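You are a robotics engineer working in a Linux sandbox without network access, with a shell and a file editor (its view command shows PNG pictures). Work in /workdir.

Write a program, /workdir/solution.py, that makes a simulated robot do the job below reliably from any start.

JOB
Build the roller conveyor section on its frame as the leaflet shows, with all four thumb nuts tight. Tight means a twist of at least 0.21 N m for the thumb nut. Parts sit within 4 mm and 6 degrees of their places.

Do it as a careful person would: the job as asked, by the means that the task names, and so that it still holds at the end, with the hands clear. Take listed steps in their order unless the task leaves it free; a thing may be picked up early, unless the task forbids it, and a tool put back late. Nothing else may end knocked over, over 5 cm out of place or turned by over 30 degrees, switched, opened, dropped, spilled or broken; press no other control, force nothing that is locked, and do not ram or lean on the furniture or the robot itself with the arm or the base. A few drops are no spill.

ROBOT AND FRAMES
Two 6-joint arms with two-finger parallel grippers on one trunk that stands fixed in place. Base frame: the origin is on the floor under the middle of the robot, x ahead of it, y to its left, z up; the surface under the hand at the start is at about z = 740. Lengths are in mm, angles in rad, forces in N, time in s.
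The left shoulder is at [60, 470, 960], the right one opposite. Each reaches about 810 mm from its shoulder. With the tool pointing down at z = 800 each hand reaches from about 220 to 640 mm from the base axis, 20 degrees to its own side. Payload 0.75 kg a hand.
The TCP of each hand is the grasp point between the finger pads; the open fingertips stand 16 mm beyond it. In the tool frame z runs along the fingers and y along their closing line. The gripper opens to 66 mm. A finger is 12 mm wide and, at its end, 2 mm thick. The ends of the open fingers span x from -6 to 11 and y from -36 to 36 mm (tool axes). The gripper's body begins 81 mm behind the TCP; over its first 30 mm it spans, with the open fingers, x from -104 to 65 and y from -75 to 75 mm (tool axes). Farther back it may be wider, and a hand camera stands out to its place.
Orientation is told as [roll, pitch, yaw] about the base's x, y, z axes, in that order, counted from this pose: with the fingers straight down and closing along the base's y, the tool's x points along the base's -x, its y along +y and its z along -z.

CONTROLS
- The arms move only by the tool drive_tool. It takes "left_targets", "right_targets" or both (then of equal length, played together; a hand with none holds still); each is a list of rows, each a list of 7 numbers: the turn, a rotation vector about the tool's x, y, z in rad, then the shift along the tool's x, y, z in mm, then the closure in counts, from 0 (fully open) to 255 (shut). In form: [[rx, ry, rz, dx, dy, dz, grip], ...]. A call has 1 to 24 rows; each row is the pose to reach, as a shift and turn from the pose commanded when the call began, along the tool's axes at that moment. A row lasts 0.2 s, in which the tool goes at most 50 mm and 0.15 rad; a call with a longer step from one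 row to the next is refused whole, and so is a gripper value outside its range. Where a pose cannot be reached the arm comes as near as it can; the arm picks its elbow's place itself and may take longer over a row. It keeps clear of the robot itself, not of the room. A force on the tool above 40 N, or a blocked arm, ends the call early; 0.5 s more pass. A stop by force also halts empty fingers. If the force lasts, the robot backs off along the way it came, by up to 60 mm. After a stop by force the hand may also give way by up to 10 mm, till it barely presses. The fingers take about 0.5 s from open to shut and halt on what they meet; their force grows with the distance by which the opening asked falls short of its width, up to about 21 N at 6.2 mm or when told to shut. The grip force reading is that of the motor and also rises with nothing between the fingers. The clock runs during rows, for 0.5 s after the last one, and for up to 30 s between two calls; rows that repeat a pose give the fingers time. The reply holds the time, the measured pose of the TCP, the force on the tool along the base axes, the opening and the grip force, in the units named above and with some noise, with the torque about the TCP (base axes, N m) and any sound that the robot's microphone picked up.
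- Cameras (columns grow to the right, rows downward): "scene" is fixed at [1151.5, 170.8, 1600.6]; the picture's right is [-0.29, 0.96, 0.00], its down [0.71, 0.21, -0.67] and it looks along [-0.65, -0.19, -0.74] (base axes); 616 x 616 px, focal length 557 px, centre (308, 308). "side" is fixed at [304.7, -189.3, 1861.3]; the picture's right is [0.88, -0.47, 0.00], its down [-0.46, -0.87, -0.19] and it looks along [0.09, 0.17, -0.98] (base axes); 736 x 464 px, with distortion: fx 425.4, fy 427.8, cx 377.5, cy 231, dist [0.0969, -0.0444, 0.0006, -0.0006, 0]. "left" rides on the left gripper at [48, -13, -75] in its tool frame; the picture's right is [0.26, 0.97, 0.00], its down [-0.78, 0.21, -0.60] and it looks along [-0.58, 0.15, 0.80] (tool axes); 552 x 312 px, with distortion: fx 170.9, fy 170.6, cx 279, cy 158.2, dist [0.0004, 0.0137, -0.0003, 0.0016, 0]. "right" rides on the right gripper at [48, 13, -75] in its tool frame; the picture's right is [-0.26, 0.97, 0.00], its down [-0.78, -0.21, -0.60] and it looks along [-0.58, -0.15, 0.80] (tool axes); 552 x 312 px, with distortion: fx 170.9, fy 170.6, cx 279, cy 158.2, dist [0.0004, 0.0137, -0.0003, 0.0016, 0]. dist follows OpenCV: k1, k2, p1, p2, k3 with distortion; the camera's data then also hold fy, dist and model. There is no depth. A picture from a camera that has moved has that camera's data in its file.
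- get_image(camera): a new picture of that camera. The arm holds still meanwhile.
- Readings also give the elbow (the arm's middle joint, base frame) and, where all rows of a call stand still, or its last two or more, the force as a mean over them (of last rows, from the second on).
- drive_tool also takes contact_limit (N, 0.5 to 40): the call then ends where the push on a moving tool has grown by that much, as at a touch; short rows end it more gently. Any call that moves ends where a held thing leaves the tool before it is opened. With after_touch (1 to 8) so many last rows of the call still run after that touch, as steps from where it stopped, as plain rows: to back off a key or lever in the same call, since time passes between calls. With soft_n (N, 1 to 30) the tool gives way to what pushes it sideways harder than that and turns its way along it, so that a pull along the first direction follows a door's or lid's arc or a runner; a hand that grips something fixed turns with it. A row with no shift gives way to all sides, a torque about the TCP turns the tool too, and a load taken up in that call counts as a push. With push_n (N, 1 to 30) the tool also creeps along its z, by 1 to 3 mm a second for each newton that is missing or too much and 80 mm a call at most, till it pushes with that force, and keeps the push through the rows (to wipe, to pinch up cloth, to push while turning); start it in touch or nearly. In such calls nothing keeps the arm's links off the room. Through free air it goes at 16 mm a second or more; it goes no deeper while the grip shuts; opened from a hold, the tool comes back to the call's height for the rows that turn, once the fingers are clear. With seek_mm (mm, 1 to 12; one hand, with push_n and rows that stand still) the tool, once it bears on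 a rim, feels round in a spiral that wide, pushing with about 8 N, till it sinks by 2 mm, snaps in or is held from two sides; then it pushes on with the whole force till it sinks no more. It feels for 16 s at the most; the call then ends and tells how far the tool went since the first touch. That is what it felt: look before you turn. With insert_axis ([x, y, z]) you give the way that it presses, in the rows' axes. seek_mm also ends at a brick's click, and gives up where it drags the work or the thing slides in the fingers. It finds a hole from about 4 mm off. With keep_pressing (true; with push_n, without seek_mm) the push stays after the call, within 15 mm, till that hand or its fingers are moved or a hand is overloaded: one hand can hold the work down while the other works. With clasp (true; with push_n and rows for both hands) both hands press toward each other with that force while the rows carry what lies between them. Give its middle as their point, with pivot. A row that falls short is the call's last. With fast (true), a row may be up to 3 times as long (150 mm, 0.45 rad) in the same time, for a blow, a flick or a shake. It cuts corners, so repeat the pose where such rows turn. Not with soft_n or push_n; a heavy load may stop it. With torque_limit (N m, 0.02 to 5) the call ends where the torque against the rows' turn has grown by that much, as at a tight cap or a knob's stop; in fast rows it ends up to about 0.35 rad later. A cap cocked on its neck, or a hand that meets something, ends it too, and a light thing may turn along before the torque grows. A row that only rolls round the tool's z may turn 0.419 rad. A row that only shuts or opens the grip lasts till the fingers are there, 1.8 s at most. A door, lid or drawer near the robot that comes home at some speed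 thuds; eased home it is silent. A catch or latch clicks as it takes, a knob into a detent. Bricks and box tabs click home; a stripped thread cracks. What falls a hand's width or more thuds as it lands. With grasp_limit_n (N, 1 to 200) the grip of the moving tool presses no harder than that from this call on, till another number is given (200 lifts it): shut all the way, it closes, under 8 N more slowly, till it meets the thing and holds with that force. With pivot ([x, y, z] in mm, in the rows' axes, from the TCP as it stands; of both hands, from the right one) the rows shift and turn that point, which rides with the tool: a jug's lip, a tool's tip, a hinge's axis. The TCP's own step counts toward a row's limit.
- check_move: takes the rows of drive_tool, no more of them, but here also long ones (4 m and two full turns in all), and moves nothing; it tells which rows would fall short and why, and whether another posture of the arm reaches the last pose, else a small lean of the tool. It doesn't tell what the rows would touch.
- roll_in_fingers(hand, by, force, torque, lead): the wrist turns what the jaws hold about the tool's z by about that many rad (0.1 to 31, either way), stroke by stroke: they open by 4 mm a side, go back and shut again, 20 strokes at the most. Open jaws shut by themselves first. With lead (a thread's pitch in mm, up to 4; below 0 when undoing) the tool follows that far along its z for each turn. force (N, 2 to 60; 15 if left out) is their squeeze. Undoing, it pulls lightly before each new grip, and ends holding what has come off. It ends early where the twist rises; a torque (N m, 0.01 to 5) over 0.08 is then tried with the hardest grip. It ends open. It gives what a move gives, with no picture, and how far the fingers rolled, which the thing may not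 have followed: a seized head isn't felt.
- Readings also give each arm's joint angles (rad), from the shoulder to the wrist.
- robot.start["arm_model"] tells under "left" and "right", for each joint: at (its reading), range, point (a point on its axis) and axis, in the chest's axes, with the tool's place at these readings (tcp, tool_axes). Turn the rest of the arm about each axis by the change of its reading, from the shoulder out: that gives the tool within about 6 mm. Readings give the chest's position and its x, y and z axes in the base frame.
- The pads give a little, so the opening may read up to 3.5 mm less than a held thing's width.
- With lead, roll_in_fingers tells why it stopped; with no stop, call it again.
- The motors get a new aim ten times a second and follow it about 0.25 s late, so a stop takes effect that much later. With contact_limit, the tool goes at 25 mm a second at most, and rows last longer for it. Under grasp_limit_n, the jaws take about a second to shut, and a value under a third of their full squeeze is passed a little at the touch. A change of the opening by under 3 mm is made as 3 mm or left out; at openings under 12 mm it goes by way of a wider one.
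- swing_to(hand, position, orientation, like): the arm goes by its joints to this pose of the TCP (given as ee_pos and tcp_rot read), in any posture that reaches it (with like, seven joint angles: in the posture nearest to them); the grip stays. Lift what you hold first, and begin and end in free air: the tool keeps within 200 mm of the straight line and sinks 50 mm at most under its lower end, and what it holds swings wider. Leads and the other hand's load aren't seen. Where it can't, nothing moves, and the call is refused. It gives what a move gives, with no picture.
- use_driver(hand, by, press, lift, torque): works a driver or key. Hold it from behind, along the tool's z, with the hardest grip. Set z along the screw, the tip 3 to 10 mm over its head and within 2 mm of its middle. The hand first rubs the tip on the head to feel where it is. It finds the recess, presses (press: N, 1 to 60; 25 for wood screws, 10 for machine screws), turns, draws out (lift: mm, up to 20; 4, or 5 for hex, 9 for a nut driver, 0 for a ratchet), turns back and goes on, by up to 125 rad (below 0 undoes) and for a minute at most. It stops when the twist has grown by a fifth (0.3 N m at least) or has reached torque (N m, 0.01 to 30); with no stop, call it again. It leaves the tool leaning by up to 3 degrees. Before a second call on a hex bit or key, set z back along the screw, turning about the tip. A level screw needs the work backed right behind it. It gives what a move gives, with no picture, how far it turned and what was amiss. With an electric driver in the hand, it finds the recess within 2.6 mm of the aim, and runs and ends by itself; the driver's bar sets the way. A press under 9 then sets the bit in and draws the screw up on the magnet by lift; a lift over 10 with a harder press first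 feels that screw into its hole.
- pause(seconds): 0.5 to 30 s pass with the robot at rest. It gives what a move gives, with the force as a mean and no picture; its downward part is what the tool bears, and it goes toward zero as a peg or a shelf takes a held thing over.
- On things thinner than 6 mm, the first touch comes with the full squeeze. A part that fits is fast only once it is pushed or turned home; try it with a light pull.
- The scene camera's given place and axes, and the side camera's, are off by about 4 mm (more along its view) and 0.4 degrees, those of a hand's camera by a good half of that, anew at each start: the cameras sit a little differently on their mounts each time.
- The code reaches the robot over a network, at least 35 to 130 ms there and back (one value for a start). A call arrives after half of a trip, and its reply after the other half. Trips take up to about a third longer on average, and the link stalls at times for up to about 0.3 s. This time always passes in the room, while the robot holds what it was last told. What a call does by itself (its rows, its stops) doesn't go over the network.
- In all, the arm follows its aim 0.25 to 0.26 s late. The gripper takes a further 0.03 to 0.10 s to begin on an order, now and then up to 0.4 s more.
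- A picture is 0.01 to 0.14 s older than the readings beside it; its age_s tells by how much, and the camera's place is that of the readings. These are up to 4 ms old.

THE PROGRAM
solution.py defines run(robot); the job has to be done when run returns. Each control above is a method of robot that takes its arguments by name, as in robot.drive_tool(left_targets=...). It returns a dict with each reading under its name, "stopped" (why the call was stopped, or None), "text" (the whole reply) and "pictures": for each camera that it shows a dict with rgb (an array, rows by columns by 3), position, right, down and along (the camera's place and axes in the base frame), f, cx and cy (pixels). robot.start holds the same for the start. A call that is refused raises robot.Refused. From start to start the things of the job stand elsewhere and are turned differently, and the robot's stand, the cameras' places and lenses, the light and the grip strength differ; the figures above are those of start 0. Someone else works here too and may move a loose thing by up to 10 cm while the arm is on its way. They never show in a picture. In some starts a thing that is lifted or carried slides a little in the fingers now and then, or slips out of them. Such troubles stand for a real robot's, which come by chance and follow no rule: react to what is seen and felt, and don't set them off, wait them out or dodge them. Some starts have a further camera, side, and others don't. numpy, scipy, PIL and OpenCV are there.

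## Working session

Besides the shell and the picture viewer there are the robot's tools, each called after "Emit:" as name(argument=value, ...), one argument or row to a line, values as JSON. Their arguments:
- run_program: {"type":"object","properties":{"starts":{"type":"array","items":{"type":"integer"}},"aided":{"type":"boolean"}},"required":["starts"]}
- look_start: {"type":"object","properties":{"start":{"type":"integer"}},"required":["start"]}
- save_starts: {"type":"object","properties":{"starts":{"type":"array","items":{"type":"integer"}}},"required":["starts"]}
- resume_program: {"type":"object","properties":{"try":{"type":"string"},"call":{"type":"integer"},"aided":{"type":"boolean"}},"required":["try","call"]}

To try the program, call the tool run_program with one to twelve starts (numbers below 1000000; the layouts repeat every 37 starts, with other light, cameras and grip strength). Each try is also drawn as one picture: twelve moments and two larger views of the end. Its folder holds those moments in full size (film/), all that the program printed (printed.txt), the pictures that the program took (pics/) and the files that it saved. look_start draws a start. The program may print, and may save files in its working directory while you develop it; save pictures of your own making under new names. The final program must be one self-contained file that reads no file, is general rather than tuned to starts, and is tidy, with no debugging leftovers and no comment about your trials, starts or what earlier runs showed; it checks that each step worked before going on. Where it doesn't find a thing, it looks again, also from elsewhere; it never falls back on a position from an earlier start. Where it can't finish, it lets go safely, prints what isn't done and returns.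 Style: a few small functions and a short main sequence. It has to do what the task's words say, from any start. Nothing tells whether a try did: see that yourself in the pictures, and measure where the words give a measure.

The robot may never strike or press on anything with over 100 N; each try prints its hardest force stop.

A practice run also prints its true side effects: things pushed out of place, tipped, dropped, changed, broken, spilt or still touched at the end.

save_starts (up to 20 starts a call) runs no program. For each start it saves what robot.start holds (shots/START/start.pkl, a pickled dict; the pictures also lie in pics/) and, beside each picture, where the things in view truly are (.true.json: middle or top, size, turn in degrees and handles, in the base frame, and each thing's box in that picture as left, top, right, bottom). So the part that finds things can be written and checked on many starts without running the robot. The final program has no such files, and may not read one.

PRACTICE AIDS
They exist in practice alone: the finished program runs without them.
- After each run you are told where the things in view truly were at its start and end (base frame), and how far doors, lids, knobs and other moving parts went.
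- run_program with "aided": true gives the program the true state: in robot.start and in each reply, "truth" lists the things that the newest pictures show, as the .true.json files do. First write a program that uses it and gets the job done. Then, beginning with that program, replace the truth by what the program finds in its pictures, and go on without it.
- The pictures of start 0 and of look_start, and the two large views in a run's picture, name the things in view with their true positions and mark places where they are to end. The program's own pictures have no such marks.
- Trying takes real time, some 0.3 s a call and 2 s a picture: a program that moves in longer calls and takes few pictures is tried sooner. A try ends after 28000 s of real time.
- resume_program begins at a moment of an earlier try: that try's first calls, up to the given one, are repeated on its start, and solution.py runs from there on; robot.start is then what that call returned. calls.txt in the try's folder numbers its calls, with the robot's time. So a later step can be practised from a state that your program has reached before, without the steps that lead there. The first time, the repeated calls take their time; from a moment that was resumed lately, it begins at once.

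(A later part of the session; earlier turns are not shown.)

View /workdir/runs/002_start1/pics/000_scene.png

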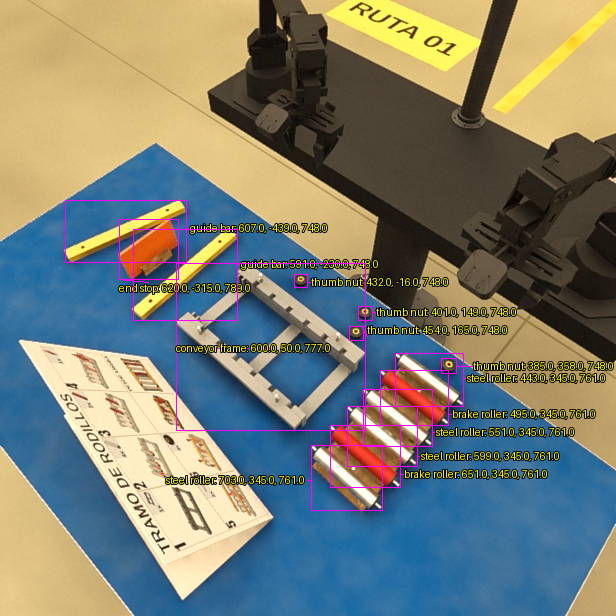

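View /workdir/runs/002_start1/pics/000_side.png

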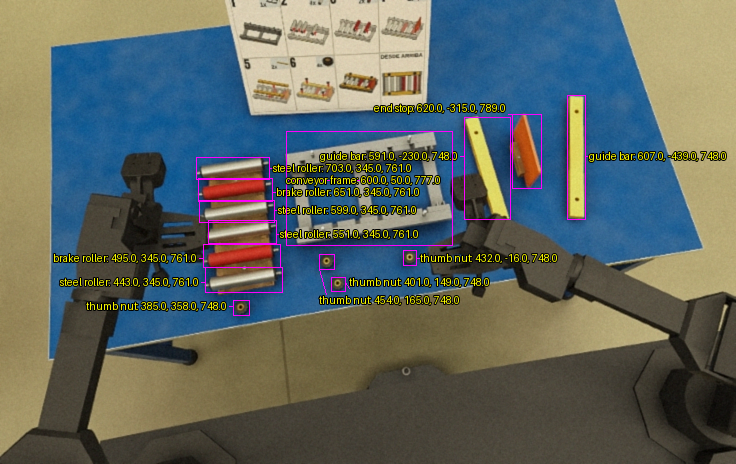

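```bash
cd /workdir; cat > tab.py <<'E'
import json,glob,pickle,numpy as np
for s in range(40):
    T={}
    for f in glob.glob(f'shots/{s}/pics/*.true.json'):
        for t in json.load(open(f))['things']:
            T[(t['name'],tuple(t['centre']))]=t
    st=pickle.load(open(f'shots/{s}/start.pkl','rb'))
    print('==',s,list(st['pictures']), 'scene',st['pictures']['scene']['position'], st['pictures']['scene']['f'], 'side', st['pictures'].get('side',{}).get('position'), st['chest position'])
    for n in ['conveyor frame','end stop','guide bar','thumb nut']:
        print('  ',n,[(*map(int,t['centre'][:2]),int(t['yaw'])) for k,t in T.items() if k[0]==n], [t['size'] for k,t in T.items() if k[0]==n][:1])
    print('   rollers',sorted([(*map(int,t['centre'][:2]),k[0][0],int(t['yaw'])) for k,t in T.items() if 'roller' in k[0]]))
    o=[k for k in T if k[0] not in ['conveyor frame','end stop','guide bar','thumb nut','steel roller','brake roller']]
    if o: print(o)
E
python3 tab.py
```

```text
== 0 ['scene', 'right', 'left', 'side'] scene [1151.5  170.8 1600.6] 556.8 side [ 304.7 -189.3 1861.3] [-0.1, -0.0, 960.1]
   conveyor frame [(500, 50, -90)] [[340.0, 210.0, 74.0]]
   end stop [(520, -315, -90)] [[6.0, 141.0, 88.0]]
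   guide bar [(720, -232, 3), (557, -414, -177)] [[300.0, 30.0, 16.0]]
   thumb nut [(339, 141, 167), (344, -85, 42), (286, 61, 13), (343, 204, -88)] [[30.0, 30.0, 17.0]]
   rollers [(343, 345, 's', 0), (395, 345, 'b', 0), (451, 345, 's', 180), (499, 345, 's', 0), (551, 345, 'b', 0), (603, 345, 's', 0)]
== 1 ['scene', 'right', 'left', 'side'] scene [ 921.9  451.3 1703.3] 506.3 side [ 171.1   99.  1861.6] [-0.1, -0.0, 960.1]
   conveyor frame [(600, 50, -90)] [[340.0, 210.0, 74.0]]
   end stop [(620, -315, -90)] [[6.0, 141.0, 88.0]]
   guide bar [(607, -439, -15), (591, -230, 3)] [[300.0, 30.0, 16.0]]
   thumb nut [(454, 165, -177), (385, 358, -147), (432, -16, 138), (401, 149, -158)] [[30.0, 30.0, 17.0]]
   rollers [(443, 345, 's', 0), (495, 345, 'b', 0), (551, 345, 's', 180), (599, 345, 's', 0), (651, 345, 'b', 0), (703, 345, 's', 0)]
== 2 ['scene', 'right', 'left', 'side'] scene [ 132.9 -678.6 1525.2] 536.8 side [ 581.8  171.  1805.2] [-0.0, 0.1, 960.0]
   conveyor frame [(550, -50, -90)] [[340.0, 210.0, 74.0]]
   end stop [(570, -415, -90)] [[6.0, 141.0, 88.0]]
   guide bar [(544, -286, -1), (544, -354, -177)] [[300.0, 30.0, 16.0]]
   thumb nut [(333, 242, 37), (383, -22, -139), (403, -176, -146), (340, -198, -173)] [[30.0, 30.0, 17.0]]
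   rollers [(393, 245, 's', 0), (445, 245, 'b', 0), (501, 245, 's', 180), (549, 245, 's', 0), (601, 245, 'b', 0), (653, 245, 's', 0)]
== 3 ['scene', 'right', 'left', 'side'] scene [  22.7  790.2 1382.3] 846.2 side [  10.3  313.4 2138.2] [0.1, 0.0, 960.0]
   conveyor frame [(500, 50, -90)] [[340.0, 210.0, 74.0]]
   end stop [(520, -315, -90)] [[6.0, 141.0, 88.0]]
   guide bar [(459, -168, -1), (584, -268, 0)] [[300.0, 30.0, 16.0]]
   thumb nut [(349, -114, -140), (327, 179, -138), (347, 64, 86), (298, -25, -43)] [[30.0, 30.0, 17.0]]
   rollers [(343, 345, 's', 0), (395, 345, 'b', 0), (451, 345, 's', 180), (499, 345, 's', 0), (551, 345, 'b', 0), (603, 345, 's', 0)]
== 4 ['scene', 'right', 'left', 'side'] scene [ 431.7 1008.4 1647.7] 820.8 side [ 314.8  268.  2015.3] [0.0, 0.1, 959.9]
   conveyor frame [(600, -50, -90)] [[340.0, 210.0, 74.0]]
   end stop [(620, -415, -90)] [[6.0, 141.0, 88.0]]
   guide bar [(590, -257, 1), (639, -369, -3)] [[300.0, 30.0, 16.0]]
   thumb nut [(429, -57, 66), (412, 32, 92), (394, 102, 81), (407, -186, -11)] [[30.0, 30.0, 17.0]]
   rollers [(443, 245, 's', 0), (495, 245, 'b', 0), (551, 245, 's', 180), (599, 245, 's', 0), (651, 245, 'b', 0), (703, 245, 's', 0)]
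== 5 ['scene', 'right', 'left', 'side'] scene [ 127.1 -677.  1922.1] 846.2 side [ -77.1 -106.6 2087.9] [0.2, 0.0, 959.9]
   conveyor frame [(500, 50, -90)] [[340.0, 210.0, 74.0]]
   end stop [(520, -315, -90)] [[6.0, 141.0, 88.0]]
   guide bar [(489, -180, 3), (464, -249, 0)] [[300.0, 30.0, 16.0]]
   thumb nut [(313, 223, 33), (644, 194, -95), (297, 95, -7), (321, -8, 89)] [[30.0, 30.0, 17.0]]
   rollers [(343, 345, 's', 0), (395, 345, 'b', 0), (451, 345, 's', 180), (499, 345, 's', 0), (551, 345, 'b', 0), (603, 345, 's', 0)]
== 6 ['scene', 'right', 'left', 'side'] scene [ 834.4  407.9 1606. ] 524.7 side [  82.  -101.  1779.1] [-0.2, -0.0, 959.9]
   conveyor frame [(500, 0, -90)] [[340.0, 210.0, 74.0]]
   end stop [(520, -365, -90)] [[6.0, 141.0, 88.0]]
   guide bar [(460, -220, -4), (440, -310, 1)] [[300.0, 30.0, 16.0]]
   thumb nut [(340, -98, 71), (283, 26, -17), (326, -153, 73), (348, -38, -17)] [[30.0, 30.0, 17.0]]
   rollers [(343, 295, 's', 0), (395, 295, 'b', 0), (451, 295, 's', 180), (499, 295, 's', 0), (551, 295, 'b', 0), (603, 295, 's', 0)]
== 7 ['scene', 'right', 'left', 'side'] scene [1022.5 -665.4 1828.4] 787.3 side [ 118.6  320.9 2096.4] [-0.0, 0.4, 960.2]
   conveyor frame [(550, 0, -90)] [[340.0, 210.0, 74.0]]
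   end stop [(570, -365, -90)] [[6.0, 141.0, 88.0]]
   guide bar [(561, -213, 2), (498, -303, 2)] [[300.0, 30.0, 16.0]]
   thumb nut [(403, -142, 174), (340, 151, -41), (405, 64, 120), (357, -23, -174)] [[30.0, 30.0, 17.0]]
   rollers [(393, 295, 's', 0), (445, 295, 'b', 0), (501, 295, 's', 180), (549, 295, 's', 0), (601, 295, 'b', 0), (653, 295, 's', 0)]
== 8 ['scene', 'right', 'left', 'side'] scene [ 414.6  674.3 1472.1] 550.4 side [ 295.4   41.5 1816. ] [0.1, -0.0, 959.9]
   conveyor frame [(550, -50, -90)] [[340.0, 210.0, 74.0]]
   end stop [(570, -415, -90)] [[6.0, 141.0, 88.0]]
   guide bar [(487, -273, 5), (535, -342, 2)] [[300.0, 30.0, 16.0]]
   thumb nut [(388, -6, -80), (407, 123, 178), (371, -73, -31), (333, 36, -26)] [[30.0, 30.0, 17.0]]
   rollers [(393, 245, 's', 0), (445, 245, 'b', 0), (501, 245, 's', 180), (549, 245, 's', 0), (601, 245, 'b', 0), (653, 245, 's', 0)]
== 9 ['scene', 'right', 'left', 'side'] scene [ 682.5  427.  1674.3] 556.2 side [   6.3  326.4 2098.9] [-0.1, 0.1, 960.2]
   conveyor frame [(500, 0, -90)] [[340.0, 210.0, 74.0]]
   end stop [(520, -365, -90)] [[6.0, 141.0, 88.0]]
   guide bar [(459, -219, 4), (471, -304, -5)] [[300.0, 30.0, 16.0]]
   thumb nut [(311, 106, 157), (326, 25, 10), (294, -71, 68), (340, -141, -170)] [[30.0, 30.0, 17.0]]
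   rollers [(343, 295, 's', 0), (395, 295, 'b', 0), (451, 295, 's', 180), (499, 295, 's', 0), (551, 295, 'b', 0), (603, 295, 's', 0)]
[('conveyor leaflet', (762.0, 2.0, 873.0))]
== 10 ['scene', 'right', 'left', 'side'] scene [ 145.2 -875.2 1425.6] 608.7 side [-191.3 -100.2 2195.6] [0.2, 0.2, 960.2]
   conveyor frame [(450, 100, -90)] [[340.0, 210.0, 74.0]]
   end stop [(470, -265, -90)] [[6.0, 141.0, 88.0]]
   guide bar [(483, -393, -154), (429, -184, -4)] [[300.0, 30.0, 16.0]]
   thumb nut [(594, 146, -176), (296, 49, 87), (301, 175, 5), (341, -121, -74)] [[30.0, 30.0, 17.0]]
   rollers [(293, 395, 's', 0), (345, 395, 'b', 0), (401, 395, 's', 180), (449, 395, 's', 0), (501, 395, 'b', 0), (553, 395, 's', 0)]
[('conveyor leaflet', (739.0, 124.0, 873.0))]
== 11 ['scene', 'right', 'left', 'side'] scene [  32.9 1073.4 1595.5] 846.2 side [  15.5   -8.6 1769.9] [-0.0, -0.1, 960.1]
   conveyor frame [(500, 50, -90)] [[340.0, 210.0, 74.0]]
   end stop [(520, -315, -90)] [[6.0, 141.0, 88.0]]
   guide bar [(448, -169, 1), (481, -252, -10)] [[300.0, 30.0, 16.0]]
   thumb nut [(302, 133, 35), (283, 205, -16), (353, -35, -107), (363, 120, 3)] [[30.0, 30.0, 17.0]]
   rollers [(343, 345, 's', 0), (395, 345, 'b', 0), (451, 345, 's', 180), (499, 345, 's', 0), (551, 345, 'b', 0), (603, 345, 's', 0)]
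== 12 ['scene', 'right', 'left', 'side'] scene [1013.8  204.7 1570.5] 568.8 side [ 204.4  -46.5 1834.3] [-0.1, -0.1, 960.1]
   conveyor frame [(500, 50, -90)] [[340.0, 210.0, 74.0]]
   end stop [(520, -315, -90)] [[6.0, 141.0, 88.0]]
   guide bar [(421, -179, 10), (477, -275, 179)] [[300.0, 30.0, 16.0]]
   thumb nut [(361, 94, 112), (298, 107, -121), (343, 28, -88), (417, -334, 72)] [[30.0, 30.0, 17.0]]
   rollers [(343, 345, 's', 0), (395, 345, 'b', 0), (451, 345, 's', 180), (499, 345, 's', 0), (551, 345, 'b', 0), (603, 345, 's', 0)]
== 13 ['scene', 'right', 'left', 'side'] scene [ 214.2 -674.9 1501.7] 584.0 side [ 284.2 -421.7 2135.5] [0.1, 0.0, 960.1]
   conveyor frame [] []
   end stop [(620, -315, -90)] [[6.0, 141.0, 88.0]]
   guide bar [(614, -166, 0), (730, -242, -6)] [[300.0, 30.0, 16.0]]
   thumb nut [(396, -185, -95), (393, -34, 177), (428, 207, 99), (445, 40, 26)] [[30.0, 30.0, 17.0]]
   rollers [(443, 345, 's', 0), (495, 345, 'b', 0), (551, 345, 's', 180), (599, 345, 's', 0), (651, 345, 'b', 0), (703, 345, 's', 0)]
== 14 ['scene', 'right', 'left', 'side'] scene [ 213.8  719.5 1429.7] 636.8 side [ 706.4  295.4 2126. ] [0.0, -0.0, 959.9]
   conveyor frame [(550, 0, -90)] [[340.0, 210.0, 74.0]]
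   end stop [(570, -365, -90)] [[6.0, 141.0, 88.0]]
   guide bar [(606, -225, 1), (579, -292, -177)] [[300.0, 30.0, 16.0]]
   thumb nut [(405, -36, 78), (339, 268, -82), (384, 154, 126), (386, 27, -170)] [[30.0, 30.0, 17.0]]
   rollers [(393, 295, 's', 0), (445, 295, 'b', 0), (501, 295, 's', 180), (549, 295, 's', 0), (601, 295, 'b', 0), (653, 295, 's', 0)]
== 15 ['scene', 'right', 'left', 'side'] scene [ 233.4 -620.1 1446.4] 642.2 side [  15.   -89.9 2107.1] [-0.1, 0.0, 960.0]
   conveyor frame [(550, 100, -90)] [[340.0, 210.0, 74.0]]
   end stop [(570, -265, -90)] [[6.0, 141.0, 88.0]]
   guide bar [(522, -125, -1), (490, -198, 3)] [[300.0, 30.0, 16.0]]
   thumb nut [(375, 251, -30), (354, 45, -94), (379, 130, 93), (361, -24, -106)] [[30.0, 30.0, 17.0]]
   rollers [(393, 395, 's', 0), (445, 395, 'b', 0), (501, 395, 's', 180), (549, 395, 's', 0), (601, 395, 'b', 0), (653, 395, 's', 0)]
== 16 ['scene', 'right', 'left', 'side'] scene [ 415.  -712.1 1461.8] 597.1 side [ 341.   -78.3 1836.1] [0.3, -0.2, 959.9]
   conveyor frame [(600, 100, -90)] [[340.0, 210.0, 74.0]]
   end stop [(620, -265, -90)] [[6.0, 141.0, 88.0]]
   guide bar [(544, -150, 6), (579, -332, -176)] [[300.0, 30.0, 16.0]]
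   thumb nut [(441, 174, -88), (410, 33, 15), (375, 273, 35), (423, -54, -39)] [[30.0, 30.0, 17.0]]
   rollers [(443, 395, 's', 0), (495, 395, 'b', 0), (551, 395, 's', 180), (599, 395, 's', 0), (651, 395, 'b', 0), (703, 395, 's', 0)]
== 17 ['scene', 'right', 'left', 'side'] scene [ 822.8 -457.2 1601.3] 576.5 side [ 240.2  141.4 1794.2] [0.1, 0.1, 959.8]
   conveyor frame [(550, 0, -90)] [[340.0, 210.0, 74.0]]
   end stop [(570, -365, -90)] [[6.0, 141.0, 88.0]]
   guide bar [(603, -234, -3), (479, -318, 4)] [[300.0, 30.0, 16.0]]
   thumb nut [(386, 101, -139), (395, 163, 48), (395, -90, 165), (402, -230, -65)] [[30.0, 30.0, 17.0]]
   rollers [(393, 295, 's', 0), (445, 295, 'b', 0), (501, 295, 's', 180), (549, 295, 's', 0), (601, 295, 'b', 0), (653, 295, 's', 0)]
== 18 ['scene', 'right', 'left', 'side'] scene [  97.5 -849.4 1428.3] 698.1 side [ 779.4 -312.2 1836.4] [-0.0, 0.1, 960.0]
   conveyor frame [(550, 0, -90)] [[340.0, 210.0, 74.0]]
   end stop [(570, -365, -90)] [[6.0, 141.0, 88.0]]
   guide bar [(651, -229, 171), (531, -470, 23)] [[300.0, 30.0, 16.0]]
   thumb nut [(377, 99, -151), (372, -24, 149), (356, 155, 94), (384, -129, 51)] [[30.0, 30.0, 17.0]]
   rollers [(393, 295, 's', 0), (445, 295, 'b', 0), (501, 295, 's', 180), (549, 295, 's', 0), (601, 295, 'b', 0), (653, 295, 's', 0)]
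== 19 ['scene', 'right', 'left', 'side'] scene [ 815.4  477.  1656.4] 540.6 side [ 168.2  341.1 2142.8] [0.0, 0.1, 960.0]
   conveyor frame [(550, 0, -90)] [[340.0, 210.0, 74.0]]
   end stop [(570, -365, -90)] [[6.0, 141.0, 88.0]]
   guide bar [(534, -215, 0), (609, -308, 4)] [[300.0, 30.0, 16.0]]
   thumb nut [(412, 68, 167), (374, -114, -50), (407, 2, -84), (351, 33, -37)] [[30.0, 30.0, 17.0]]
   rollers [(393, 295, 's', 0), (445, 295, 'b', 0), (501, 295, 's', 180), (549, 295, 's', 0), (601, 295, 'b', 0), (653, 295, 's', 0)]
== 20 ['scene', 'right', 'left', 'side'] scene [ 464.3  697.2 1551.5] 539.8 side [ 262.1  405.3 2128.6] [-0.1, 0.1, 960.0]
   conveyor frame [(550, 0, -90)] [[340.0, 210.0, 74.0]]
   end stop [(570, -365, -90)] [[6.0, 141.0, 88.0]]
   guide bar [(549, -228, -1), (562, -305, 8)] [[300.0, 30.0, 16.0]]
   thumb nut [(408, -81, -5), (398, -161, -50), (400, 3, -19), (364, 67, -175)] [[30.0, 30.0, 17.0]]
   rollers [(393, 295, 's', 0), (445, 295, 'b', 0), (501, 295, 's', 180), (549, 295, 's', 0), (601, 295, 'b', 0), (653, 295, 's', 0)]
== 21 ['scene', 'right', 'left', 'side'] scene [ 535.6 -778.6 1523.3] 538.3 side [ 215.5   42.6 1807. ] [0.2, -0.0, 960.1]
   conveyor frame [(600, -50, -90)] [[340.0, 210.0, 74.0]]
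   end stop [(620, -415, -90)] [[6.0, 141.0, 88.0]]
   guide bar [(601, -275, -1), (620, -353, 4)] [[300.0, 30.0, 16.0]]
   thumb nut [(373, -210, 38), (438, 117, -100), (398, -19, -35), (412, -93, -12)] [[30.0, 30.0, 17.0]]
   rollers [(443, 245, 's', 0), (495, 245, 'b', 0), (551, 245, 's', 180), (599, 245, 's', 0), (651, 245, 'b', 0), (703, 245, 's', 0)]
== 22 ['scene', 'right', 'left', 'side'] scene [ 433.1 -874.8 1505.5] 628.8 side [ 622.3  252.  1886.5] [-0.1, -0.0, 960.0]
   conveyor frame [(500, 50, -90)] [[340.0, 210.0, 74.0]]
   end stop [(520, -315, -90)] [[6.0, 141.0, 88.0]]
   guide bar [(547, -433, 162), (500, -231, -4)] [[300.0, 30.0, 16.0]]
   thumb nut [(325, 56, 147), (302, 115, 61), (353, -32, -174), (342, -171, -167)] [[30.0, 30.0, 17.0]]
   rollers [(343, 345, 's', 0), (395, 345, 'b', 0), (451, 345, 's', 180), (499, 345, 's', 0), (551, 345, 'b', 0), (603, 345, 's', 0)]
== 23 ['scene', 'right', 'left', 'side'] scene [5.0000e-01 6.0930e+02 1.7585e+03] 824.7 side [ 478.3   66.  2013.6] [0.1, -0.2, 959.8]
   conveyor frame [(600, -50, -90)] [[340.0, 210.0, 74.0]]
   end stop [(620, -415, -90)] [[6.0, 141.0, 88.0]]
   guide bar [(566, -259, -1), (716, -332, 174)] [[300.0, 30.0, 16.0]]
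   thumb nut [(429, -51, -100), (445, 100, 111), (458, -105, -142), (425, 11, -7)] [[30.0, 30.0, 17.0]]
   rollers [(443, 245, 's', 0), (495, 245, 'b', 0), (551, 245, 's', 180), (599, 245, 's', 0), (651, 245, 'b', 0), (703, 245, 's', 0)]
== 24 ['scene', 'right', 'left', 'side'] scene [ -20.5 -426.9 1758.3] 527.9 side [  47.3  184.9 1872.3] [-0.1, -0.0, 960.0]
   conveyor frame [(500, 50, -90)] [[340.0, 210.0, 74.0]]
   end stop [(520, -315, -90)] [[6.0, 141.0, 88.0]]
   guide bar [(508, -177, 0), (574, -402, 2)] [[300.0, 30.0, 16.0]]
   thumb nut [(308, 62, 175), (326, 142, 167), (310, -88, 152), (339, -15, 29)] [[30.0, 30.0, 17.0]]
   rollers [(343, 345, 's', 0), (395, 345, 'b', 0), (451, 345, 's', 180), (499, 345, 's', 0), (551, 345, 'b', 0), (603, 345, 's', 0)]
[('conveyor leaflet', (760.0, 172.0, 873.0))]
== 25 ['scene', 'right', 'left', 'side'] scene [ 339.   856.1 1428.6] 563.4 side [ 285.8  -63.8 1871.2] [-0.0, 0.1, 960.0]
   conveyor frame [(550, 100, -90)] [[340.0, 210.0, 74.0]]
   end stop [(570, -265, -90)] [[6.0, 141.0, 88.0]]
   guide bar [(561, -148, -10), (509, -354, 8)] [[300.0, 30.0, 16.0]]
   thumb nut [(378, 248, -144), (350, 169, 8), (353, -57, -44), (352, 48, 19)] [[30.0, 30.0, 17.0]]
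   rollers [(393, 395, 's', 0), (445, 395, 'b', 0), (501, 395, 's', 180), (549, 395, 's', 0), (601, 395, 'b', 0), (653, 395, 's', 0)]
== 26 ['scene', 'right', 'left', 'side'] scene [  -64.4 -1183.7  1598. ] 747.4 side [  47.5  258.5 2221.1] [-0.1, 0.1, 959.9]
   conveyor frame [(500, 0, -90)] [[340.0, 210.0, 74.0]]
   end stop [(520, -365, -90)] [[6.0, 141.0, 88.0]]
   guide bar [(560, -476, -11), (450, -264, 154)] [[300.0, 30.0, 16.0]]
   thumb nut [(321, 124, -61), (271, -21, 36), (341, 23, -26), (345, -77, 158)] [[30.0, 30.0, 17.0]]
   rollers [(343, 295, 's', 0), (395, 295, 'b', 0), (451, 295, 's', 180), (499, 295, 's', 0), (551, 295, 'b', 0), (603, 295, 's', 0)]
== 27 ['scene', 'right', 'left', 'side'] scene [ 247.3  805.3 1413.1] 635.1 side [ 678.6  107.3 2231.8] [0.0, -0.0, 959.9]
   conveyor frame [(600, 50, -90)] [[340.0, 210.0, 74.0]]
   end stop [(620, -315, -90)] [[6.0, 141.0, 88.0]]
   guide bar [(610, -235, 175), (577, -396, 176)] [[300.0, 30.0, 16.0]]
   thumb nut [(437, 220, 100), (400, -183, 146), (445, -19, 105), (420, -103, -177)] [[30.0, 30.0, 17.0]]
   rollers [(443, 345, 's', 0), (495, 345, 'b', 0), (551, 345, 's', 180), (599, 345, 's', 0), (651, 345, 'b', 0), (703, 345, 's', 0)]
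== 28 ['scene', 'right', 'left', 'side'] scene [-154.4 -569.9 1519.8] 494.9 side [  25.9  -57.4 1857.1] [-0.1, -0.1, 960.0]
   conveyor frame [(550, 50, -90)] [[340.0, 210.0, 74.0]]
   end stop [(570, -315, -90)] [[6.0, 141.0, 88.0]]
   guide bar [(493, -407, 21), (474, -216, 165)] [[300.0, 30.0, 16.0]]
   thumb nut [(411, 476, -145), (376, -114, -76), (410, -52, -13), (352, 65, 96)] [[30.0, 30.0, 17.0]]
   rollers [(393, 345, 's', 0), (445, 345, 'b', 0), (501, 345, 's', 180), (549, 345, 's', 0), (601, 345, 'b', 0), (653, 345, 's', 0)]
== 29 ['scene', 'right', 'left', 'side'] scene [ 343.5  926.8 1422.9] 613.7 side [ 189.7  135.9 1876.7] [-0.0, -0.0, 959.9]
   conveyor frame [(450, 100, -90)] [[340.0, 210.0, 74.0]]
   end stop [(470, -265, -90)] [[6.0, 141.0, 88.0]]
   guide bar [(429, -111, -2), (555, -182, -174)] [[300.0, 30.0, 16.0]]
   thumb nut [(239, 127, -167), (241, 278, -145), (232, 208, 70), (296, 119, 18)] [[30.0, 30.0, 17.0]]
   rollers [(293, 395, 's', 0), (345, 395, 'b', 0), (401, 395, 's', 180), (449, 395, 's', 0), (501, 395, 'b', 0), (553, 395, 's', 0)]
[('conveyor leaflet', (735.0, 93.0, 873.0))]
== 30 ['scene', 'right', 'left', 'side'] scene [ 550.7  720.7 1459.4] 498.3 side [ 159.5  150.8 2164.7] [-0.1, 0.1, 960.0]
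   conveyor frame [(550, -50, -90)] [[340.0, 210.0, 74.0]]
   end stop [(570, -415, -90)] [[6.0, 141.0, 88.0]]
   guide bar [(540, -265, 3), (582, -347, -9)] [[300.0, 30.0, 16.0]]
   thumb nut [(372, 97, -21), (326, -136, 81), (363, -72, 35), (349, -218, 1)] [[30.0, 30.0, 17.0]]
   rollers [(393, 245, 's', 0), (445, 245, 'b', 0), (501, 245, 's', 180), (549, 245, 's', 0), (601, 245, 'b', 0), (653, 245, 's', 0)]
== 31 ['scene', 'right', 'left', 'side'] scene [-230.1 -673.8 1717. ] 751.5 side [ 219.4   21.4 1823.5] [0.1, -0.2, 960.0]
   conveyor frame [(500, 100, -90)] [[340.0, 210.0, 74.0]]
   end stop [(520, -265, -90)] [[6.0, 141.0, 88.0]]
   guide bar [(418, -136, 177), (420, -201, -3)] [[300.0, 30.0, 16.0]]
   thumb nut [(310, 153, 135), (638, 63, -89), (359, -7, -49), (292, -79, 164)] [[30.0, 30.0, 17.0]]
   rollers [(343, 395, 's', 0), (395, 395, 'b', 0), (451, 395, 's', 180), (499, 395, 's', 0), (551, 395, 'b', 0), (603, 395, 's', 0)]
== 32 ['scene', 'right', 'left', 'side'] scene [ 234.8  768.2 1393.6] 646.9 side [ 132.8  152.7 2199.8] [0.2, -0.1, 960.0]
   conveyor frame [(550, 0, -90)] [[340.0, 210.0, 74.0]]
   end stop [(570, -365, -90)] [[6.0, 141.0, 88.0]]
   guide bar [(497, -241, -4), (524, -468, -174)] [[300.0, 30.0, 16.0]]
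   thumb nut [(383, 21, -82), (312, -144, 133), (364, 149, -28), (411, -312, 180)] [[30.0, 30.0, 17.0]]
   rollers [(393, 295, 's', 0), (445, 295, 'b', 0), (501, 295, 's', 180), (549, 295, 's', 0), (601, 295, 'b', 0), (653, 295, 's', 0)]
== 33 ['scene', 'right', 'left', 'side'] scene [  74.5 -854.4 1457.7] 723.6 side [ 198.2   75.3 1913.2] [0.1, -0.0, 960.1]
   conveyor frame [(550, 0, -90)] [[340.0, 210.0, 74.0]]
   end stop [(570, -365, -90)] [[6.0, 141.0, 88.0]]
   guide bar [(581, -473, -178), (497, -269, 162)] [[300.0, 30.0, 16.0]]
   thumb nut [(350, 27, -162), (404, -64, -136), (337, 209, -92), (345, -79, 59)] [[30.0, 30.0, 17.0]]
   rollers [(393, 295, 's', 0), (445, 295, 'b', 0), (501, 295, 's', 180), (549, 295, 's', 0), (601, 295, 'b', 0), (653, 295, 's', 0)]
== 34 ['scene', 'right', 'left', 'side'] scene [-381.8 -728.3 2217.9] 846.2 side [ 479.4  -39.  1847.2] [0.2, 0.0, 959.9]
   conveyor frame [(500, 0, -90)] [[340.0, 210.0, 74.0]]
   end stop [(520, -365, -90)] [[6.0, 141.0, 88.0]]
   guide bar [(487, -228, 0), (504, -307, -9)] [[300.0, 30.0, 16.0]]
   thumb nut [(342, -58, 9), (335, -111, -178), (357, 56, 46), (642, -94, -94)] [[30.0, 30.0, 17.0]]
   rollers [(343, 295, 's', 0), (395, 295, 'b', 0), (451, 295, 's', 180), (499, 295, 's', 0), (551, 295, 'b', 0), (603, 295, 's', 0)]
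== 35 ['scene', 'right', 'left', 'side'] scene [ 163.6  991.5 1834. ] 846.2 side [ 498.3  115.5 1933.4] [-0.1, -0.1, 959.9]
   conveyor frame [(550, 50, -90)] [[340.0, 210.0, 74.0]]
   end stop [(570, -315, -90)] [[6.0, 141.0, 88.0]]
   guide bar [(594, -388, 4), (617, -221, -21)] [[300.0, 30.0, 16.0]]
   thumb nut [(324, -20, -124), (411, 93, -105), (347, 88, 39), (360, -181, -148)] [[30.0, 30.0, 17.0]]
   rollers [(393, 345, 's', 0), (445, 345, 'b', 0), (501, 345, 's', 180), (549, 345, 's', 0), (601, 345, 'b', 0), (653, 345, 's', 0)]
== 36 ['scene', 'right', 'left', 'side'] scene [ -35.3  546.7 1935.3] 846.2 side [ 140.6  -44.6 2152.9] [-0.0, -0.0, 959.9]
   conveyor frame [(550, -50, -90)] [[340.0, 210.0, 74.0]]
   end stop [(570, -415, -90)] [[6.0, 141.0, 88.0]]
   guide bar [(540, -276, 0), (533, -347, 2)] [[300.0, 30.0, 16.0]]
   thumb nut [(346, 58, -3), (336, -138, -76), (403, 15, 46), (396, -193, 99)] [[30.0, 30.0, 17.0]]
   rollers [(393, 245, 's', 0), (445, 245, 'b', 0), (501, 245, 's', 180), (549, 245, 's', 0), (601, 245, 'b', 0), (653, 245, 's', 0)]
== 37 ['scene', 'right', 'left', 'side'] scene [1107.   358.1 1565.8] 554.9 side [ 143.2  -93.1 1829.3] [0.1, -0.1, 959.8]
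   conveyor frame [(500, 50, -90)] [[340.0, 210.0, 74.0]]
   end stop [(520, -315, -90)] [[6.0, 141.0, 88.0]]
   guide bar [(720, -232, 3), (557, -414, -177)] [[300.0, 30.0, 16.0]]
   thumb nut [(339, 141, 167), (344, -85, 42), (286, 61, 13), (344, 204, -88)] [[30.0, 30.0, 17.0]]
   rollers [(343, 345, 's', 0), (395, 345, 'b', 0), (451, 345, 's', 180), (499, 345, 's', 0), (551, 345, 'b', 0), (603, 345, 's', 0)]
== 38 ['scene', 'right', 'left', 'side'] scene [ 360.6  768.5 1507.6] 601.2 side [ 613.8   46.7 1922.6] [-0.2, -0.0, 960.1]
   conveyor frame [(600, 50, -90)] [[340.0, 210.0, 74.0]]
   end stop [(620, -315, -90)] [[6.0, 141.0, 88.0]]
   guide bar [(607, -439, -15), (591, -230, 3)] [[300.0, 30.0, 16.0]]
   thumb nut [(454, 165, -177), (385, 358, -147), (432, -16, 138), (401, 149, -158)] [[30.0, 30.0, 17.0]]
   rollers [(443, 345, 's', 0), (495, 345, 'b', 0), (551, 345, 's', 180), (599, 345, 's', 0), (651, 345, 'b', 0), (703, 345, 's', 0)]
== 39 ['scene', 'right', 'left', 'side'] scene [  34.7  595.6 1950.3] 795.4 side [ 575.4   14.1 2185.2] [-0.1, 0.0, 960.0]
   conveyor frame [(550, -50, -90)] [[340.0, 210.0, 74.0]]
   end stop [(570, -415, -90)] [[6.0, 141.0, 88.0]]
   guide bar [(544, -286, -1), (544, -354, -177)] [[300.0, 30.0, 16.0]]
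   thumb nut [(333, 242, 37), (383, -22, -139), (403, -176, -146), (340, -199, -173)] [[30.0, 30.0, 17.0]]
   rollers [(393, 245, 's', 0), (445, 245, 'b', 0), (501, 245, 's', 180), (549, 245, 's', 0), (601, 245, 'b', 0), (653, 245, 's', 0)]
```

```bash
cd /workdir; mkdir -p v; cat > crop.py <<'E'
import sys,cv2
# crop.py in out x0 y0 x1 y1 scale
a=sys.argv
im=cv2.imread(a[1]); x0,y0,x1,y1=map(int,a[3:7]); s=float(a[7])
cv2.imwrite(a[2],cv2.resize(im[y0:y1,x0:x1],None,fx=s,fy=s,interpolation=cv2.INTER_CUBIC))
E
python3 - <<'E'
import cv2,numpy as np,pickle
for g in range(4):
    ims=[]
    for s in range(g*9,g*9+9):
        st=pickle.load(open(f'/workdir/shots/{s}/start.pkl','rb'))
        im=st['pictures']['scene']['rgb'][:,:,::-1].copy()
        if im.shape[:2]!=(616,616): print(s,im.shape); im=cv2.resize(im,(616,616))
        cv2.putText(im,str(s),(10,30),0,1,(0,0,255),2)
        ims.append(im)
    cv2.imwrite(f'/workdir/v/scenes{g}.png',np.vstack([np.hstack(ims[i*3:i*3+3]) for i in range(3)]))
E
cat shots/9/pics/*.true.json | python3 -c "
import sys,re
print(re.findall(r'\{\"name\": \"conveyor leaflet[^}]*\}',sys.stdin.read()))"
```

```text
['{"name": "conveyor leaflet", "centre": [762.0, 2.0, 873.0], "size": [420.0, 193.0, 265.0], "yaw": -88.0, "tilt": 0, "foot_top_z": [740.0, 1005.0], "box": [112, 184, 280, 311]}', '{"name": "conveyor leaflet", "centre": [762.0, 2.0, 873.0], "size": [420.0, 193.0, 265.0], "yaw": -88.0, "tilt": 0, "foot_top_z": [740.0, 1005.0], "box": [267, 181, 458, 323]}', '{"name": "conveyor leaflet", "centre": [762.0, 2.0, 873.0], "size": [420.0, 193.0, 265.0], "yaw": -88.0, "tilt": 0, "foot_top_z": [740.0, 1005.0], "box": [0, 321, 229, 594]}', '{"name": "conveyor leaflet", "centre": [762.0, 2.0, 873.0], "size": [420.0, 193.0, 265.0], "yaw": -88.0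, "tilt": 0, "foot_top_z": [740.0, 1005.0], "box": [220, 6, 416, 203]}']
```

View /workdir/v/scenes0.png

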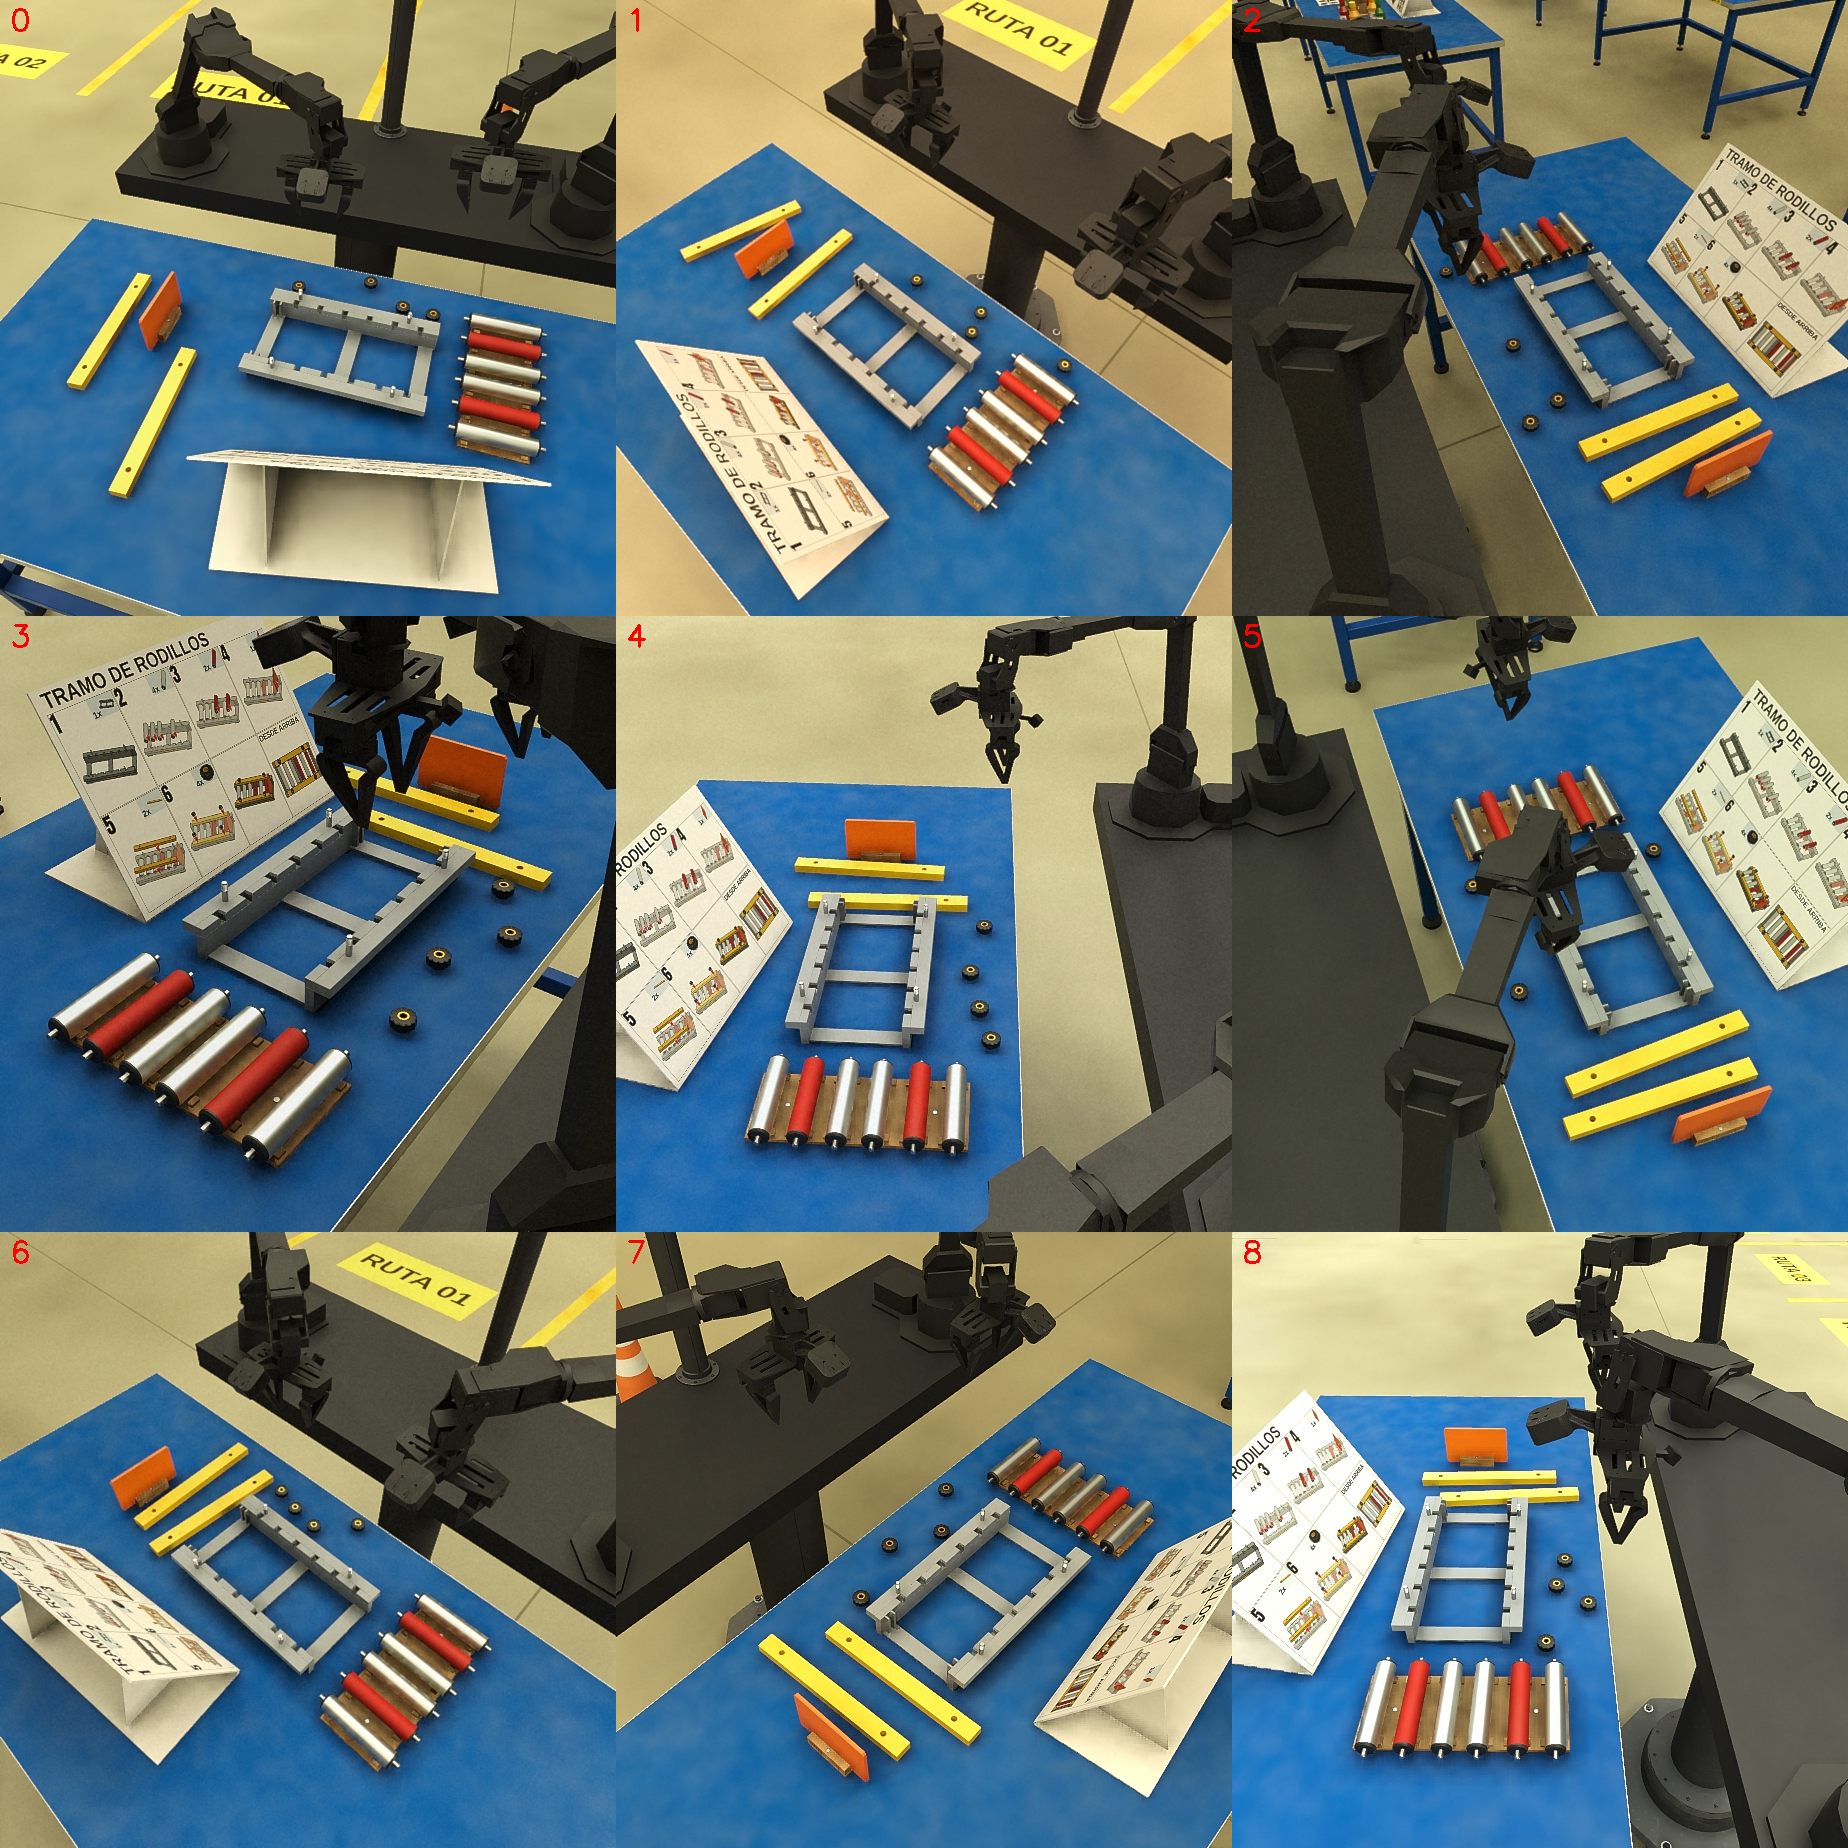

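```bash
cd /workdir; python3 crop.py shots/3/pics/000_scene.png v/a.png 0 0 360 320 4; python3 - <<'E'
import cv2,numpy as np,pickle
st=pickle.load(open('/workdir/shots/3/start.pkl','rb'))
im=st['pictures']['scene']['rgb'][:,:,::-1]
cv2.imwrite('/workdir/v/a.png',cv2.resize(im[0:320,0:360],None,fx=4,fy=4,interpolation=cv2.INTER_CUBIC))
cv2.imwrite('/workdir/v/b.png',cv2.resize(im[100:560,30:580],None,fx=3,fy=3,interpolation=cv2.INTER_CUBIC))
E
```

```text
(no output)
```

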